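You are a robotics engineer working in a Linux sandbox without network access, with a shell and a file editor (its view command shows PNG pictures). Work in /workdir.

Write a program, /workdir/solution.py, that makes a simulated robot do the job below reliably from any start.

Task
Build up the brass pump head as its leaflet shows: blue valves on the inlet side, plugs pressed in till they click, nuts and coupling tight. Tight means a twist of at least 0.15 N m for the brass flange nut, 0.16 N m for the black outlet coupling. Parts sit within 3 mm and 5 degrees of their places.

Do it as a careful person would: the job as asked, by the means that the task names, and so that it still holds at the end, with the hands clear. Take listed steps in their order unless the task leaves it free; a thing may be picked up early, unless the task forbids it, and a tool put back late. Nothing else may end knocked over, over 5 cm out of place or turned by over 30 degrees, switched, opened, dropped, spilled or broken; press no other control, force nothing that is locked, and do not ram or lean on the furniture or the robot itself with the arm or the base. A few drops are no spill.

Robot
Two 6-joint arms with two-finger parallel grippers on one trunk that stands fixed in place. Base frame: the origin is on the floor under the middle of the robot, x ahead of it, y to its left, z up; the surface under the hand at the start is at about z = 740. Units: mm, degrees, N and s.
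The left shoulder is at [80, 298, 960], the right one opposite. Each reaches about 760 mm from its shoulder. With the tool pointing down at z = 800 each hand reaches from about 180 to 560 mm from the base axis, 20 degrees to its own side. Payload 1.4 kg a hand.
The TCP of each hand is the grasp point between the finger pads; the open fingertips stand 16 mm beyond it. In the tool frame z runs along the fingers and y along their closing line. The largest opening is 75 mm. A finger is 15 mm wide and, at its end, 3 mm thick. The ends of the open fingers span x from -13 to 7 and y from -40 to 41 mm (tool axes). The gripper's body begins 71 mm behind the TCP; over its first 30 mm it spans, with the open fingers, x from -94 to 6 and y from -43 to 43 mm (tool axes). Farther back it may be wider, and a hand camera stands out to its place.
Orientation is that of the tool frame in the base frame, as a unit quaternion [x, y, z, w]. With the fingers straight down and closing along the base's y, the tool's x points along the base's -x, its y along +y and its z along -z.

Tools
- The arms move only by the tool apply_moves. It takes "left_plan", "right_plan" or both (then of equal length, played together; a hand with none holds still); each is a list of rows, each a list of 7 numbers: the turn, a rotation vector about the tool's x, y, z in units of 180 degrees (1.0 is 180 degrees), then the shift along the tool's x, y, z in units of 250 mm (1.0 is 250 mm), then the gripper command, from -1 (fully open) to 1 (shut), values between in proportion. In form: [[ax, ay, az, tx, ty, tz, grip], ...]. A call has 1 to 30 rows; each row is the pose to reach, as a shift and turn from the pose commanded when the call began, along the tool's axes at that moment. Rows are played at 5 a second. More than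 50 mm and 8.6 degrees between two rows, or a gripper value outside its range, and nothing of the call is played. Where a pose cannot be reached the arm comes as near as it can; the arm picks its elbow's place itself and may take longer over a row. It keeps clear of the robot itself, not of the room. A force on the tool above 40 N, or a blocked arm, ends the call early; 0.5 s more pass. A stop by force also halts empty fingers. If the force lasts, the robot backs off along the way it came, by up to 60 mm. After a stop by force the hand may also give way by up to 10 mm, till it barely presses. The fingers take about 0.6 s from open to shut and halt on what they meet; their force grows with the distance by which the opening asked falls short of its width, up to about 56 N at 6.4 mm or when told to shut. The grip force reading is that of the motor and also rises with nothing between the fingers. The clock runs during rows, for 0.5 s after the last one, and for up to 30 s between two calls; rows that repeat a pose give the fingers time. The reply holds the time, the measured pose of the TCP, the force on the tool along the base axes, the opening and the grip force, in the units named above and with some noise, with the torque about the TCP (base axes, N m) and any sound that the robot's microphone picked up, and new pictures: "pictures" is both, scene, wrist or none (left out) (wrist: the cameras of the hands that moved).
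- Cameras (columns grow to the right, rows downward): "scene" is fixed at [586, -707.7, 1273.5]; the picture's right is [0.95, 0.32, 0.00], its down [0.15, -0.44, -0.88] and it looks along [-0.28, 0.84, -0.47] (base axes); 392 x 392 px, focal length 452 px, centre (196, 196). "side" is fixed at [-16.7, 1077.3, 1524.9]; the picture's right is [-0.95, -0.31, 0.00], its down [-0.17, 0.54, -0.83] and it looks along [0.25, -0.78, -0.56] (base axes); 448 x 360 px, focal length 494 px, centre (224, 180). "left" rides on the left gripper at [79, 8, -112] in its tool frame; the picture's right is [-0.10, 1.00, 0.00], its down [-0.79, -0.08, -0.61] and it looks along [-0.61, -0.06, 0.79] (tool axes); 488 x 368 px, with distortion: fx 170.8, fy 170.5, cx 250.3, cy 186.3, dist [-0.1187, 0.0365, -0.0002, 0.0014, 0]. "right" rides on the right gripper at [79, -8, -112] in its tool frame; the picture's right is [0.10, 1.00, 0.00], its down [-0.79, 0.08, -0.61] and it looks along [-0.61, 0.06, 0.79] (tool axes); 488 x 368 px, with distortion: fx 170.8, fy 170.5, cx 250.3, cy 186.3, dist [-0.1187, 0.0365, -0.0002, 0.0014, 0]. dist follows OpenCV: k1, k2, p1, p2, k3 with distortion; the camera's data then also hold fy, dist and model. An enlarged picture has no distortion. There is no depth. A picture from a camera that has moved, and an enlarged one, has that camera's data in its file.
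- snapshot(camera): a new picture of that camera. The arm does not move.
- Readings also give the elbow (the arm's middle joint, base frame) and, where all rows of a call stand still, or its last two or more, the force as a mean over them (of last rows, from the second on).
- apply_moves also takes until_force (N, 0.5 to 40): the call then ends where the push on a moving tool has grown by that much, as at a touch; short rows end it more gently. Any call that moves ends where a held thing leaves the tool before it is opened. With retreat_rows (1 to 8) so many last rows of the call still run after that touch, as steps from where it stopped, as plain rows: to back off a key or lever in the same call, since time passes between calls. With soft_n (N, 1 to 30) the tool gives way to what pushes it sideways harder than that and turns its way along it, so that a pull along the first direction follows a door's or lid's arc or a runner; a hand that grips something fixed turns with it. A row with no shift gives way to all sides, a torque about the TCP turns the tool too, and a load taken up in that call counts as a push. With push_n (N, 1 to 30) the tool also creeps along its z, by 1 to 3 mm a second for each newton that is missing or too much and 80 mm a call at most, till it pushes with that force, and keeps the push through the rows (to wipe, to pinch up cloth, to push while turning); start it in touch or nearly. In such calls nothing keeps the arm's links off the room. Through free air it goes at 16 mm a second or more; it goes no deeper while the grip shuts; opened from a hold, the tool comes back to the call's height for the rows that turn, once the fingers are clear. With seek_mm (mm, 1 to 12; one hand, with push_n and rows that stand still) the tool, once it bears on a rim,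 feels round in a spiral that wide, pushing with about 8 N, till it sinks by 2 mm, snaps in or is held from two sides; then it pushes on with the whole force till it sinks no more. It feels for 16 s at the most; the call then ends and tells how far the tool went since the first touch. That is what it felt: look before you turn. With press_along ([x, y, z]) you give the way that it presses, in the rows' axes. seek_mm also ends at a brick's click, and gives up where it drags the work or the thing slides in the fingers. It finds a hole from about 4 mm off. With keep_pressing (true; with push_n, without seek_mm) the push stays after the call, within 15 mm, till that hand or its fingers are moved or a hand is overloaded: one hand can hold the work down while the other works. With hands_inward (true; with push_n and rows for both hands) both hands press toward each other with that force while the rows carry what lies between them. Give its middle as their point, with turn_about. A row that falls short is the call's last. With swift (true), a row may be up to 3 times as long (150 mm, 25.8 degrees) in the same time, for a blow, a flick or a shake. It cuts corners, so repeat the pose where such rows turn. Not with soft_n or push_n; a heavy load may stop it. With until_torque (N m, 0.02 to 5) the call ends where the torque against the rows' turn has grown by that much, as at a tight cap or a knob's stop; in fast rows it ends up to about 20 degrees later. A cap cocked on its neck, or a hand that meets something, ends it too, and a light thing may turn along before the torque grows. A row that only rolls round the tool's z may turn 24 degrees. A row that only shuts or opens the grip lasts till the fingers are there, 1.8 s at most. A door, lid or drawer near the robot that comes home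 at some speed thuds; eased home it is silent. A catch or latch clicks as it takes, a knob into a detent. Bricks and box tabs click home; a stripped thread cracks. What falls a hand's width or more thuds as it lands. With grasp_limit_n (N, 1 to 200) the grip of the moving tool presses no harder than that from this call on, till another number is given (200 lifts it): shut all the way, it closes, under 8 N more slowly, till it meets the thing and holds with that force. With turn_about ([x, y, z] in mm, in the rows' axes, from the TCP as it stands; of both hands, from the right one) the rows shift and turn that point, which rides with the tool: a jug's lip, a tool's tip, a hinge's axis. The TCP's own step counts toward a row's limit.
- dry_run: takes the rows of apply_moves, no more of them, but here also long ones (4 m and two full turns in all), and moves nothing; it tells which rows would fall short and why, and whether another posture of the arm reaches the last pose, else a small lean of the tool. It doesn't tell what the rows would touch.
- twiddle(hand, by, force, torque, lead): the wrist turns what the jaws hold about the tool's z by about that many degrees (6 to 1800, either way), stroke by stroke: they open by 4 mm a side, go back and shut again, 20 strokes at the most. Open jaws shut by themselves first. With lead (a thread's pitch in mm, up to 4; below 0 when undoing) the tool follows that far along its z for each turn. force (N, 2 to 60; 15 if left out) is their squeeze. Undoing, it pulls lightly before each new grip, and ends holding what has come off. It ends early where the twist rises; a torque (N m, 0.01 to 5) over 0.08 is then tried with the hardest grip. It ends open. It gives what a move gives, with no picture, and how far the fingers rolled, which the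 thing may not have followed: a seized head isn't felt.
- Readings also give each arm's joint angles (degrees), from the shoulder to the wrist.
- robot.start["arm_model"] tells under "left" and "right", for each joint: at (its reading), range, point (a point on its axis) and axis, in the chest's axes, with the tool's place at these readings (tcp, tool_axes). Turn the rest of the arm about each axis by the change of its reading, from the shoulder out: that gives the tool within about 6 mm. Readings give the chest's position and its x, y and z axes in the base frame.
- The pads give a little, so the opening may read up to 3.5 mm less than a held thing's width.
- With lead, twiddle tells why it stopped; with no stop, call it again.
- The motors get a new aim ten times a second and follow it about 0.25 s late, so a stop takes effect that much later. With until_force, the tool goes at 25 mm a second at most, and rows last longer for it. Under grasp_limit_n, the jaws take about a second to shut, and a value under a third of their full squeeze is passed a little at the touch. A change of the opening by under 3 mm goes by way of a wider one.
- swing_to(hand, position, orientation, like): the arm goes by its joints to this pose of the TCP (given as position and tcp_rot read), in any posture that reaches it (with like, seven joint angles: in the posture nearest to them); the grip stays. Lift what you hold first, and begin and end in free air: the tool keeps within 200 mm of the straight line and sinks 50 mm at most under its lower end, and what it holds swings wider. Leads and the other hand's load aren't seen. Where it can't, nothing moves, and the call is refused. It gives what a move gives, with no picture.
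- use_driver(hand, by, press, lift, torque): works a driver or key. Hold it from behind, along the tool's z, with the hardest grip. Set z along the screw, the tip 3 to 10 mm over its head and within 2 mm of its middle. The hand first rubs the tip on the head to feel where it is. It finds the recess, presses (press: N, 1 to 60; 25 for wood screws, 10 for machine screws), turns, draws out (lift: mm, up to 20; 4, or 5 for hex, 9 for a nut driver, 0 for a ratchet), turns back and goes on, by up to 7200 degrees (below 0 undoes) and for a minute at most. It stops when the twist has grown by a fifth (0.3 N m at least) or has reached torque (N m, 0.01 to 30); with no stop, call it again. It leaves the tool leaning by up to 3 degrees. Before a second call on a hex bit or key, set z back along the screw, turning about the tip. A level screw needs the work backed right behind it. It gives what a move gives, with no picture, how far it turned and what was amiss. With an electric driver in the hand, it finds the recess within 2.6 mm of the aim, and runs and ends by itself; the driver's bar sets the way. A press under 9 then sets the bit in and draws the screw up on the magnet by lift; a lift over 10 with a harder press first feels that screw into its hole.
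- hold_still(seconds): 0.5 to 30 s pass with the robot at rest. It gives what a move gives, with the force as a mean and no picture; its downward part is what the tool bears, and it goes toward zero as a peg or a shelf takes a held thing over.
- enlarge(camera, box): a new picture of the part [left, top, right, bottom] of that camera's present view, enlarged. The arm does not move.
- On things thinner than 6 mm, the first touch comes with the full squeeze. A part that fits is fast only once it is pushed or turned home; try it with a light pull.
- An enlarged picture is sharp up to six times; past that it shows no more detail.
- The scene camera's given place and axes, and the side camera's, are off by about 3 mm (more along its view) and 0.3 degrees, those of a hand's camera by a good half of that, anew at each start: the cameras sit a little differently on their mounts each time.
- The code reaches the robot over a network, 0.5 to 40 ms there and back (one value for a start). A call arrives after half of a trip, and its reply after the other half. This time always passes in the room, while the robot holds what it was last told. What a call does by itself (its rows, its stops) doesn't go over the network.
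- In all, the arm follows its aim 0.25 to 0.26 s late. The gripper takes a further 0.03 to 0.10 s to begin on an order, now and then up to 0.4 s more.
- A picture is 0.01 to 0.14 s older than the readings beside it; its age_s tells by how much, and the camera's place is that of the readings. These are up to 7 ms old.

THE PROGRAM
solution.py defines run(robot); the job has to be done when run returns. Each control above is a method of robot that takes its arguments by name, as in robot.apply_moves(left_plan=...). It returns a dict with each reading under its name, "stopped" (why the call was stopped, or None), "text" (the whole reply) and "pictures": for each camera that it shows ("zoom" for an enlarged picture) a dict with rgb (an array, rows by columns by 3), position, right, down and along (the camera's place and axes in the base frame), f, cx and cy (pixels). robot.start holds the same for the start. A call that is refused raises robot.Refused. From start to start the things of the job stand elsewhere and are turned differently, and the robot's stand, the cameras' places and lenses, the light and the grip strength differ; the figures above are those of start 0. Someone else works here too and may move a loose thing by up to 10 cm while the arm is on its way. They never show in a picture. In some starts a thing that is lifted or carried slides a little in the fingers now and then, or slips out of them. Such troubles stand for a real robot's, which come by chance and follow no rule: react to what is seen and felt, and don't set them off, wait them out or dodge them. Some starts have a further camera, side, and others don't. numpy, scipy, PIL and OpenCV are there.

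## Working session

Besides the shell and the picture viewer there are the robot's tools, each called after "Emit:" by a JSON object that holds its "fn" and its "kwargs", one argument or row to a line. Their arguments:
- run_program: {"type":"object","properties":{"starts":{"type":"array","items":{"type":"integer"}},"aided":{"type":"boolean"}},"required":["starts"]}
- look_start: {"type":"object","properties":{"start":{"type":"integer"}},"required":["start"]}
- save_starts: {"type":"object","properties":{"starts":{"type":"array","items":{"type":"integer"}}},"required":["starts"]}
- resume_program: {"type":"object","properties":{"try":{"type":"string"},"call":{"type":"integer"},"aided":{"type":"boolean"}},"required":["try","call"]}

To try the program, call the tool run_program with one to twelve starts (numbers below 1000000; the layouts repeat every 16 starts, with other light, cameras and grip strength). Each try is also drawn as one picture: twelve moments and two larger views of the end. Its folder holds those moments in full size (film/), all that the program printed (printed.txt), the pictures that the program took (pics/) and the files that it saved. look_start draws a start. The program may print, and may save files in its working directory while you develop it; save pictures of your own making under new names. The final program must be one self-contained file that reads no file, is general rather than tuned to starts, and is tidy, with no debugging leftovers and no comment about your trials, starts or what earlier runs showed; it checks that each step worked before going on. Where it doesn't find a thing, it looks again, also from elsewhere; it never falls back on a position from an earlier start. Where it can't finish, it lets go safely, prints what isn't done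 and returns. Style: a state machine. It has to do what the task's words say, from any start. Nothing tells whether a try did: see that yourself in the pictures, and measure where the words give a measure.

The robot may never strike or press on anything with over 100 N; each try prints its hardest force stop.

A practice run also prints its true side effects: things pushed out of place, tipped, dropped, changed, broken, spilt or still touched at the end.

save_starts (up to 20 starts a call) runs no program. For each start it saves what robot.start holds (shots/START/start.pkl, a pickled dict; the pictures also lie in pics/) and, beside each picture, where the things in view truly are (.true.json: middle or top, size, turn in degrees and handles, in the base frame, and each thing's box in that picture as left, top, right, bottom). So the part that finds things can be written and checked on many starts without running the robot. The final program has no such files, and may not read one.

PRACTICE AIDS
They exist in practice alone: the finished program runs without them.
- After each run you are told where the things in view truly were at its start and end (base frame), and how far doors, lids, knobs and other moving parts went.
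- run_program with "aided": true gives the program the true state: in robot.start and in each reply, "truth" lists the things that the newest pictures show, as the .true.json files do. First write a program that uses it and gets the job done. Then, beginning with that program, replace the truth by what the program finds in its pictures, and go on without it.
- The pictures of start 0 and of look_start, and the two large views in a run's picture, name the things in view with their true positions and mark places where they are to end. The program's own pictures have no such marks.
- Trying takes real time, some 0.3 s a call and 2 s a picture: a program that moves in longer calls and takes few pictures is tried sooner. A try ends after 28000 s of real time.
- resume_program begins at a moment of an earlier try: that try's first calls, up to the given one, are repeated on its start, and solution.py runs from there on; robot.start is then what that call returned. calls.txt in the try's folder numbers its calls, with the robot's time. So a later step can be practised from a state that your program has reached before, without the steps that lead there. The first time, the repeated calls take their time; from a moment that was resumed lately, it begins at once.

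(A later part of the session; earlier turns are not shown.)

```bash
cd /workdir && cat src/z_main.py
```

```text
# ----------------------------------------------------------------------------------------------
# The job as a state machine: each state's method does its work and names the next state
# ----------------------------------------------------------------------------------------------

PECKS = np.r_[np.zeros((2, 3)), 1.6 * ring(4), 2.8 * ring(6, 0.3)]    # where a part is tried round its hole
WRIST_FRICTION = 0.38    # N m that are added to a twist, to be sure of it
SNUG = 0.6               # mm over its cover at which a nut waits for the other one, lest the cover tilt
MOST_TRIES = 10          # for one part


class State(Enum):
    FIND_HEAD = auto()
    SURVEY = auto()
    SEARCH = auto()
    CHOOSE = auto()
    APPROACH = auto()
    DRAG = auto()
    GRASP = auto()
    SET_DOWN = auto()
    CARRY = auto()
    ALIGN = auto()
    INSERT = auto()
    RELEASE = auto()
    CHECK = auto()
    PUSH = auto()
    ENGAGE = auto()
    SCREW = auto()
    REGRIP = auto()
    TIGHTEN = auto()
    RECOVER = auto()
    FINISH = auto()


@dataclass
class Step:
    """One place on the head, and how the work on it has gone so far."""
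    kind: Kind
    place: tuple
    pose: Pose = None    # of the part, once it has been offered to its place
    left_at: Pose = None    # of the tool, when it let go
    felt_home: bool = False
    tight: int = 0    # how often it has borne its twist
    tries: int = 0
    mishaps: int = 0
    surveys: int = 0
    pushes: int = 0
    strokes: int = 0
    turns: float = 0.0


class Job:
    def __init__(self, robot):
        self.robot = robot
        self.arms = [Arm(robot, "left"), Arm(robot, "right")]
        self.steps = [Step(kind, place) for kind in KINDS for place in kind.places]
        self.done = []
        self.bench = self.plan = self.held = self.last_seen = None
        self.approaches = self.pecks = 0

    @property
    def step(self):
        return self.steps[0]

    @property
    def kind(self):
        return self.step.kind

    @property
    def seat(self):
        return self.bench.seat(self.kind, self.step.place)

    @property
    def rim(self):
        return self.seat.shifted((self.kind.rim - self.kind.seat) * Z)

    @property
    def span(self):
        """From the middle of the part to the holes by which it goes on."""
        return STUD_Y * (self.kind is COVERS)

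    @property
    def height(self):
        """Of the held part's base over the mat, at its higher end."""
        return (self.arm.tool @ self.held @ np.outer([-self.span, self.span], Y))[:, 2].max() - MAT_Z

    @property
    def proud(self):
        """How far the part on its place stands over its seat."""
        return self.step.pose.p[2] - self.seat.p[2]

    @property
    def home(self):
        """Whether the part on its place is right down; a screwed one has to be tight at the end of its thread."""
        kind, step = self.kind, self.step
        if not kind.twist:
            return self.proud < 1.8 or step.felt_home
        thread_left = min(self.proud, kind.entered - kind.seat - step.turns * kind.pitch)
        return step.tight and thread_left < 0.7 * min(step.tight, 3)

    @property
    def gripping(self):
        return self.arm.opening == 0 and self.kind.width - 4.5 < self.arm.width < self.kind.widest + 2

    def use(self, arm):
        if arm is not self.arm:
            travel(self.bench, self.arm, self.arm.rest)
            arm.anchor()
        self.arm = arm

    def open_to(self, opening):
        if abs(self.arm.width - opening) > 3:
            self.arm.grip(opening)

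    def go_to(self, tool):
        load = NO_LOAD if self.held is None else self.kind.load(self.held)
        travel(self.bench, self.arm, self.arm.calibration.joints(tool), load)

    def rise(self, height):
        self.arm.glide(self.arm.tool.shifted(height * Z))

    def shut(self, limit=200):
        self.arm.grip(0, limit)
        if not self.gripping:
            raise Mishap(f"the fingers didn't close on the {self.kind.name}")

    def let_go(self):
        self.arm.grip(min(self.arm.width + 11, OPEN))
        self.held = None
        self.rise(35)

    def best_lookout(self, point):
        return min(self.arms, key=lambda arm: lookout(self.bench, arm, point)[0])

    def look_down(self, arm, point):
        self.use(arm)
        arm.opening = OPEN
        travel(self.bench, arm, lookout(self.bench, arm, point)[1])
        self.bench.sight(arm, arm.look(self.bench.head @ HEAD.corners))
        self.bench.scan(arm, point, 190)

    def seating_cost(self, arm, held):
        if abs(held.up[1]) > 0.37:
            return math.inf
        return best_seating(self.bench, arm, self.kind, held, self.step.place)[1]

    def plans(self, parts):
        """Ways to go on with one of these parts: to seat it, to set it down better, or to draw it out."""
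        bench, spurned = self.bench, self.bench.failed_grips
        for part in (part for part in parts if part.upright):
            yield plan_pick(bench, self.arms, part, self.seating_cost, spurned)
        for part in parts:
            yield plan_pick(bench, self.arms, part, lambda arm, held: best_set_down(bench, arm, self.kind, held)[1], spurned)
        for part in parts:
            yield (plan_drag if self.kind is COVERS else plan_rake)(bench, self.arms, part)

    def watch_part(self, also=np.zeros((0, 3))):
        """Looks how the part sits in the fingers; gives the rest of a picture that also shows these points."""
        arm, shape = self.arm, self.kind.shape
        view = arm.look(np.r_[also, arm.tool @ self.held @ (shape.corners + 14 * unit(shape.corners - shape.middle))])
        prior = arm.mount.inv @ self.held
        fit = fit_edges(view, shape, prior, prior, spread_about(self.held, PAD, 0.6, [0.5, 0.7, 0.5]))
        note("  held", fit.support, twdeg(prior.twist_to(fit.pose)).round(1))
        best = fit.support + 0.06
        for held, doubt in slides(self.kind, self.held) if fit.support < 0.7 else ():
            slid = fit_shape(view, shape, arm.mount.inv @ held, doubt)
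            score = slid.support - 0.01 * max(surprise(held, doubt, arm.mount @ slid.pose) - 4, 0)
            note("    slid", slid.support, twdeg(prior.twist_to(slid.pose)).round(1), score)
            if score > best:
                fit, best = slid, score
        if fit.support > 0.4:
            self.held = arm.mount @ fit.pose
        view.hide(arm.mount.inv @ self.held @ shape.corners, 1.5)
        return view

    def watch_work(self):
        """Looks at the held part and at the head behind it, and tells whether the head was made out."""
        return self.bench.sight(self.arm, self.watch_part(ball(self.rim.p, 60)))

    def see_in_place(self):
        """Looks for the part on its place and notes how it stands; tells whether it is there."""
        kind, step = self.kind, self.step
        if unit(self.arm.tool @ self.arm.mount.p - self.seat.p)[2] > 0.965:    # heights don't show from straight above
            return False
        view = self.arm.look(np.r_[ball(self.seat @ kind.shape.middle, 55), self.seat @ (1.1 * kind.shape.corners)])
        if view is None:
            return False
        view.screens = [(kind.shape, self.seat)]
        if not self.bench.sight(self.arm, view):
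            return False
        view.screens = [(self.bench.built, self.bench.head)]
        guesses = [view.pose.inv @ Pose(self.seat.p + rise * Z) @ spin(Z, self.seat.yaw if kind is COVERS else step.pose.yaw)
                   for rise in np.arange(0, kind.rim - kind.seat + 1, 2)]
        fit = max((fit_edges(view, kind.shape, guess, guess, spread([0.3, 0.3, 2], [0.3, 0.3, 15 if kind is NUTS else 0.3]))
                   for guess in guesses), key=lambda fit: fit.support)
        note("  seated", fit.support, fit.count, (self.seat.inv @ view.pose @ fit.pose).p)
        higher = (view.pose @ fit.pose).p[2] - step.pose.p[2]
        if fit.support > 0.45 and (abs(higher) > 3 or not kind.pitch):    # else counted turns are more exact
            step.pose = step.pose.shifted(higher * Z)
        return fit.support > 0.45

    def count_turn(self, start):
        """Notes how far the part has been screwed on since the hand had this heading, and gives that angle."""
        end = self.plan.heading(self.arm.tool)
        turns = (start - end) / (2 * math.pi)
        self.step.turns += turns
        self.step.pose = Pose(self.seat.p + max(self.proud - turns * self.kind.pitch, 0) * Z) @ spin(Z, end)
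        return start - end

    def see_from(self, tool):
        self.go_to(tool)
        return self.see_in_place()

    def find_head(self):
        """Finds the pump head in any camera, if need be after turning the arms, and parks them."""
        for azimuth in (1, 0.3, -0.3, 1):
            cameras = sorted(self.robot.start["pictures"], key=lambda name: name in ("left", "right"))
            head = next(filter(None, (find_head(self.robot, camera) for camera in cameras)), None)
            for arm in self.arms:
                arm.follow([arm.rest * [1 if head else azimuth, 1, 1, 1, 1, 1]])
                arm.anchor()
            if head:
                self.bench = Bench(head)
                return State.SURVEY
        print("The pump head wasn't found.")
        return State.FINISH

    def survey(self):
        """Looks over the whole mat, each time from other points."""
        points = np.array([(x, side * y, 0) for side in (-1, 1) for x, y in ((-140, 90), (130, 90), (130, 265), (-140, 265))])
        points = self.bench.head @ (points + 50 * bool(self.step.surveys) * ring(1, 2.4 * self.step.surveys))
        self.step.surveys += 1
        for arm, point in sorted(((self.best_lookout(point), point) for point in points), key=lambda pair: pair[0] is not self.arm):
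            self.look_down(arm, point)
        return State.CHOOSE

    def search(self):
        """Looks round where the part was last."""
        point = np.r_[self.last_seen[:2], MAT_Z]
        self.look_down(self.arm if math.isfinite(lookout(self.bench, self.arm, point)[0]) else self.best_lookout(point), point)
        return State.CHOOSE

    def choose(self):
        """Picks the part for the next place."""
        self.bench.build_up((step.kind, step.place) for step in self.done + self.steps[1:] if step.pose is not None)
        if self.steps and self.step.pose is not None:
            return State.ENGAGE
        if not self.steps or self.step.tries >= MOST_TRIES:
            return State.FINISH
        self.step.tries += 1
        self.approaches = self.pecks = 0
        parts = sorted((part for part in self.bench.parts if part.kind is self.kind), key=lambda part: -part.score)
        parts = sorted(parts[:sum(step.kind is self.kind and step.pose is None for step in self.steps)], key=lambda p: norm(p.middle - self.seat.p))
        self.plan = next(filter(None, self.plans(parts)), None)
        if self.plan:
            return State.APPROACH
        print(f"No {self.kind.name} can be taken." if parts else f"No loose {self.kind.name} was seen.")
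        return State.SURVEY if self.step.surveys < 3 else State.FINISH

    def approach(self):
        """Goes over the part, looks at it again and plans anew."""
        plan, part, bench = self.plan, self.plan.part, self.bench
        self.last_seen = part.middle
        if self.kind is COVERS:
            self.look_down(plan.arm, part.middle)
        else:
            self.use(plan.arm)
            self.open_to(plan.opening)
            for out in (0, 25, 50, 75):
                hover = plan.hover.shifted(out * (X + 0.5 * Z))
                eye = hover @ self.arm.mount.p
                if np.isinf(STAND.cast(eye, unit(part.pose @ part.kind.shape.corners - 10 * X - eye))[0]).all():
                    break
            self.go_to(hover)
            bench.scan(self.arm, part.middle, 100)
        bench.parts = [other for other in bench.parts if other is not part]
        alike = [kind for kind in KINDS if kind.stuffs == self.kind.stuffs]
        part = bench.inspect(self.arm, part.middle, part.heading, alike, expected=True)
        self.plan = next(filter(None, self.plans([part] if part and part.kind is self.kind else [])), None)
        if not self.plan:
            raise Mishap(f"the {self.kind.name} doesn't lie as it did")
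        self.approaches += 1
        changed = self.plan.arm is not self.arm or norm(plan.tool.twist_to(self.plan.tool)[3:]) > 35 * DEG
        if changed and self.approaches < 3:
            return State.APPROACH
        return State.GRASP if self.plan.track is None else State.DRAG

    def drag(self):
        """Draws a part along with the tips of the shut fingers, to where it can be taken."""
        self.use(self.plan.arm)
        arm, plan = self.arm, self.plan
        self.open_to(0)
        self.go_to(plan.hover)
        arm.glide(plan.tool.shifted(6 * Z), 0.15, rest=1)
        trim(arm, Pose(HEEL), Pose(plan.tool @ HEEL), 0, 1.5)
        sink(arm, HEEL, 14)
        note("  hooked", arm.tool @ HEEL - plan.tool @ HEEL)
        peek(self.robot, plan.tool @ HEEL, 60)
        self.bench.parts.remove(plan.part)
        track = np.linspace(plan.track[:-1], plan.track[1:], 2, endpoint=False, axis=1).reshape(-1, 3)
        arm.play(bearing_along(arm, arm.tool.shifted(track - 2 * Z), HEEL, 2 + 1.2 * self.kind.weight))
        note("  dragged", arm.tool @ HEEL - plan.tool @ HEEL, plan.track[-1], np.degrees(arm.lead), arm.force)
        peek(self.robot, self.last_seen + plan.track[-1] / 2, 160)
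        arm.glide(arm.tool.shifted(HOVER * way_off(arm.tool)))
        self.last_seen = plan.part.middle + 0.7 * plan.track[-1]
        return State.SEARCH

    def grasp(self):
        """Takes the part and lifts it."""
        self.use(self.plan.arm)
        arm, plan = self.arm, self.plan
        self.open_to(plan.opening)
        self.bench.failed_grips.append(plan.tool)
        off = arm.tool.twist_to(plan.hover)
        if norm(off[:3]) > 5 or norm(off[3:]) > 5 * DEG:
            self.go_to(plan.hover)
        arm.glide(plan.tool, 0.15, rest=1)
        note("  down", arm.tool.p - plan.tool.p)
        self.bench.parts.remove(plan.part)
        self.shut()
        note("  width", arm.width)
        self.bench.failed_grips.pop()
        held = arm.tool.inv @ plan.part.pose
        self.held = held.shifted(-Y * (held @ self.kind.shape.middle)[1])
        arm.weight = self.kind.weight
        arm.glide(plan.hover)
        self.watch_part()
        return State.CARRY if plan.part.upright else State.SET_DOWN

    def set_down(self):
        """Puts the part on a free spot of the mat, to take it anew."""
        arm = self.arm
        tool, cost = best_set_down(self.bench, arm, self.kind, self.held)
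        if not math.isfinite(cost):
            raise Mishap(f"there is no room to put the {self.kind.name} down")
        note("  spot", tool.p, cost, "lean", 180 - tool.tilt / DEG, "tilt", (tool @ self.held).tilt / DEG)
        self.go_to(tool.shifted(HOVER * Z))
        arm.glide(tool.shifted(4 * Z), 0.15)
        sink(arm, PAD.p, arm.tool.p[2] - tool.p[2] + 4)
        note("  set", arm.tool.p - tool.p)
        self.last_seen = arm.tool @ self.held @ self.kind.shape.middle
        self.let_go()
        return State.SEARCH

    def carry(self):
        """Brings the part over its place."""
        if not math.isfinite(self.seating_cost(self.arm, self.held)):
            return State.SET_DOWN
        tool = best_seating(self.bench, self.arm, self.kind, self.held, self.step.place)[0]
        self.go_to(tool.shifted((self.kind.rim - self.kind.seat + 30) * Z))
        self.watch_work()
        self.arm.heard = ""
        return State.ALIGN

    def align(self):
        """Lowers the part, upright, to just over the rim, and looks closely."""
        yaw = (self.arm.tool @ self.held).yaw
        self.step.pose = Pose(self.rim.p) @ spin(Z, yaw - wrap(yaw - self.seat.yaw, math.pi) * bool(self.span))
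        self.arm.glide(self.step.pose.shifted((6 + self.span / 30) * Z) @ self.held.inv, 0.15, rest=1)
        if not self.watch_work():
            raise Mishap(f"the head doesn't show behind the {self.kind.name}")
        return State.INSERT

    def insert(self):
        """Lets the part sink in lightly; if it doesn't go in, it is lifted for another try.

        A plug is aimed at the top of its valve, swayed into the port and pressed till it clicks.
        """
        arm, kind = self.arm, self.kind
        goal = self.rim.shifted(PECKS[self.pecks] + 6 * (kind is PLUGS) * Z)
        if trim(arm, self.held, goal, self.span, 0.8):
            sink(arm, self.held.p, MAT_Z + self.height - goal.p[2] + 11)
            outward = unit((goal.p - arm.chain.foot) * (X + Y))
            for way in [outward, np.cross(Z, outward)] * (kind is PLUGS):
                if self.height > kind.rim - 3.3:
                    sway(arm, self.held.p, way)
        note("  peck", self.pecks, (arm.tool @ self.held).p - self.rim.p, np.degrees((arm.tool @ self.held).up[:2]),
             self.span * wrap((arm.tool @ self.held).yaw - self.rim.yaw, math.pi), self.height - kind.rim)
        centred = norm(((arm.tool @ self.held).p - self.rim.p)[:2]) < 6
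        if centred and kind.entered + 3 < self.height < kind.rim - 3.3:
            arm.glide(arm.tool.shifted((kind.entered - 3 - self.height) * Z), 0.1, rest=1)
            note("  in", self.height - kind.entered)
        if centred and self.height < min(kind.entered + 4, kind.rim - 3.3):
            self.step.pose = self.step.pose.shifted((kind.entered - kind.rim) * Z)
            if kind is not PLUGS or press(arm, self.held.p, 19):
                return State.RELEASE
        self.pecks += 1
        if self.pecks == len(PECKS):
            raise Mishap(f"the {kind.name} doesn't go in")
        self.rise(kind.rim + 16 - self.height)
        return State.ALIGN

    def release(self):
        """Lets go of the part in its place; a cover is nudged till it has sunk."""
        arm = self.arm
        if self.kind is COVERS:
            arm.grip(self.kind.width + 6)
            self.held, self.step.left_at = None, arm.tool
            sway = np.outer([13, -13, 13, 0], arm.tool.R[:, 1] * (X + Y))
            arm.follow(arm.calibration.joints(arm.tool.shifted(sway)), 0.15)
        self.let_go()
        return State.CHECK

    def check(self):
        """Looks whether the part is where it belongs."""
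        kind, step = self.kind, self.step
        if not (self.see_in_place() or any(map(self.see_from, vantages(self.bench, self.arm, kind, step.place)))):
            step.pose, self.last_seen = None, self.seat.p
            raise Mishap(f"the {kind.name} isn't in its place")
        if not self.home:
            return State.ENGAGE if kind.twist else State.PUSH
        self.done.append(self.steps.pop(0))
        return State.CHOOSE

    def push(self):
        """Presses on a part that stands proud, with the shut fingers."""
        arm = self.arm
        self.step.pushes += 1
        if self.step.pushes > 6:
            return State.FINISH
        if self.step.left_at is not None and self.step.pushes % 3:
            self.open_to(self.kind.width + 13)
            self.go_to(self.step.left_at.shifted(30 * Z))
            arm.glide(self.step.left_at, 0.15, rest=1)
            return State.RELEASE
        arm.grip(0)
        arm.heard = ""
        arm.glide(arm.tool.shifted(self.step.pose.p + (self.kind.shape.height + 5) * Z - arm.tool @ (TIP * Z)), 0.15)
        sink(arm, TIP * Z, 8 + self.proud)
        press(arm, TIP * Z, 22 if self.kind is PLUGS else 7)
        self.step.felt_home = (arm.tool @ (TIP * Z))[2] < self.seat.p[2] + self.kind.shape.height + 1.5
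        note("  felt", (arm.tool @ (TIP * Z))[2] - self.seat.p[2] - self.kind.shape.height, 180 - arm.tool.tilt / DEG)
        self.rise(35)
        arm.grip(OPEN / 2)
        return State.CHECK

    def engage(self):
        """Puts the open fingers round the part that is to be screwed on."""
        self.plan = plan_strokes(self.bench, self.arms, self.kind, self.step.place)
        if not self.plan:
            raise Mishap(f"there is no room to turn the {self.kind.name}")
        note("  strokes", self.plan.arm.side, np.degrees([self.plan.lean, self.plan.first, self.plan.last]), self.plan.cost)
        self.use(self.plan.arm)
        self.open_to(self.kind.widest + 16)
        heading = self.plan.start(self.step.pose)
        self.go_to(self.plan.tool(self.step.pose, heading).shifted(30 * Z))
        self.see_in_place()
        self.arm.glide(self.plan.tool(self.step.pose, heading), 0.15, rest=1)
        return State.SCREW

    def screw(self):
        """Makes one stroke, with a grip that slips before the thread is harmed."""
        arm, step, strokes = self.arm, self.step, self.plan
        step.strokes += 1
        if step.strokes > 100 or step.turns > 16 or step.tight > 5:
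            return State.FINISH
        self.shut(30)
        start = strokes.heading(arm.tool)
        note("  start", (arm.tool.p - strokes.tool(step.pose, start).p).round(1), arm.width)
        waits = any(other.kind is NUTS and other.place[0] == step.place[0] and other.pose is None for other in self.steps)
        to_go = 2 * math.pi * (self.proud - SNUG * waits) / self.kind.pitch
        resisted = to_go < 10 * DEG or stroke(arm, step.pose.p, min(start - strokes.last, to_go), self.kind.pitch)
        arrived = self.count_turn(start) > to_go - 10 * DEG
        note("  stroke", step.strokes, resisted, step.turns * 360, (arm.tool.p - strokes.tool(step.pose, step.pose.yaw).p).round(1), arm.width, arm.torque)
        if waits and arrived:
            self.let_go()
            self.steps.insert(1, self.steps.pop(0))
            return State.CHOOSE
        return State.TIGHTEN if resisted or arrived else State.REGRIP

    def regrip(self):
        """Opens and swings back for the next stroke, with a look at the part's height now and then."""
        arm, step, strokes = self.arm, self.step, self.plan
        arm.grip(self.kind.widest + 16)
        headings = np.linspace(strokes.heading(arm.tool), strokes.start(step.pose), 20)
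        arm.follow(arm.calibration.joints(strokes.tool(step.pose, headings)), 0.95)
        if step.strokes % 5 == 0:
            self.see_in_place()
        return State.SCREW

    def tighten(self):
        """Draws the part tight; if it turns freely after all, the strokes go on."""
        arm = self.arm
        self.shut()
        start = self.plan.heading(arm.tool)
        tight = wrench(arm, self.step.pose.p, start - self.plan.last, self.kind.twist + WRIST_FRICTION)
        arm.play([arm.q + BALANCE])
        self.count_turn(start)
        note("  tight", tight, self.step.turns * 360, self.proud)
        if not tight:
            return State.REGRIP
        self.step.tight += 1
        self.let_go()
        return State.CHECK

    def recover(self):
        """Gets the hand clear after a mishap, and finds out how things stand."""
        if not self.steps or self.bench is None or self.step.mishaps >= MOST_TRIES:
            return State.FINISH
        self.step.mishaps += 1
        if self.held is not None and self.gripping:
            self.step.pose = None
            self.rise(30)
            return State.SET_DOWN
        if self.held is not None:
            self.held, self.last_seen = None, self.arm.tool.p
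        if self.arm.opening == 0 and self.arm.width > 3:
            self.let_go()
        else:
            self.rise(30)
        if self.step.pose is not None:
            self.arm.grip(OPEN / 2)
            return State.CHECK
        return State.SURVEY if self.last_seen is None else State.SEARCH

    def finish(self):
        """Lets go of whatever is held where it rests, parks the arm and reports."""
        for kind in KINDS:
            missing = sum(step.kind is kind for step in self.steps)
            if missing:
                print(f"Not done: {missing} x {kind.name}")
        if not self.steps:
            print("The pump head is built up.")
        if self.held is not None:
            sink(self.arm, PAD.p, self.height)
        if self.bench is not None:
            self.let_go()
            travel(self.bench, self.arm, self.arm.rest)
        return None


def run(robot):
    job, state = Job(robot), State.FIND_HEAD
    while state is not None:
        try:
            state = getattr(job, state.name.lower())()
        except (Mishap, robot.Refused) as trouble:
            print(f"{state.name}: {trouble}")
            state = None if state is State.FINISH else State.RECOVER
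```

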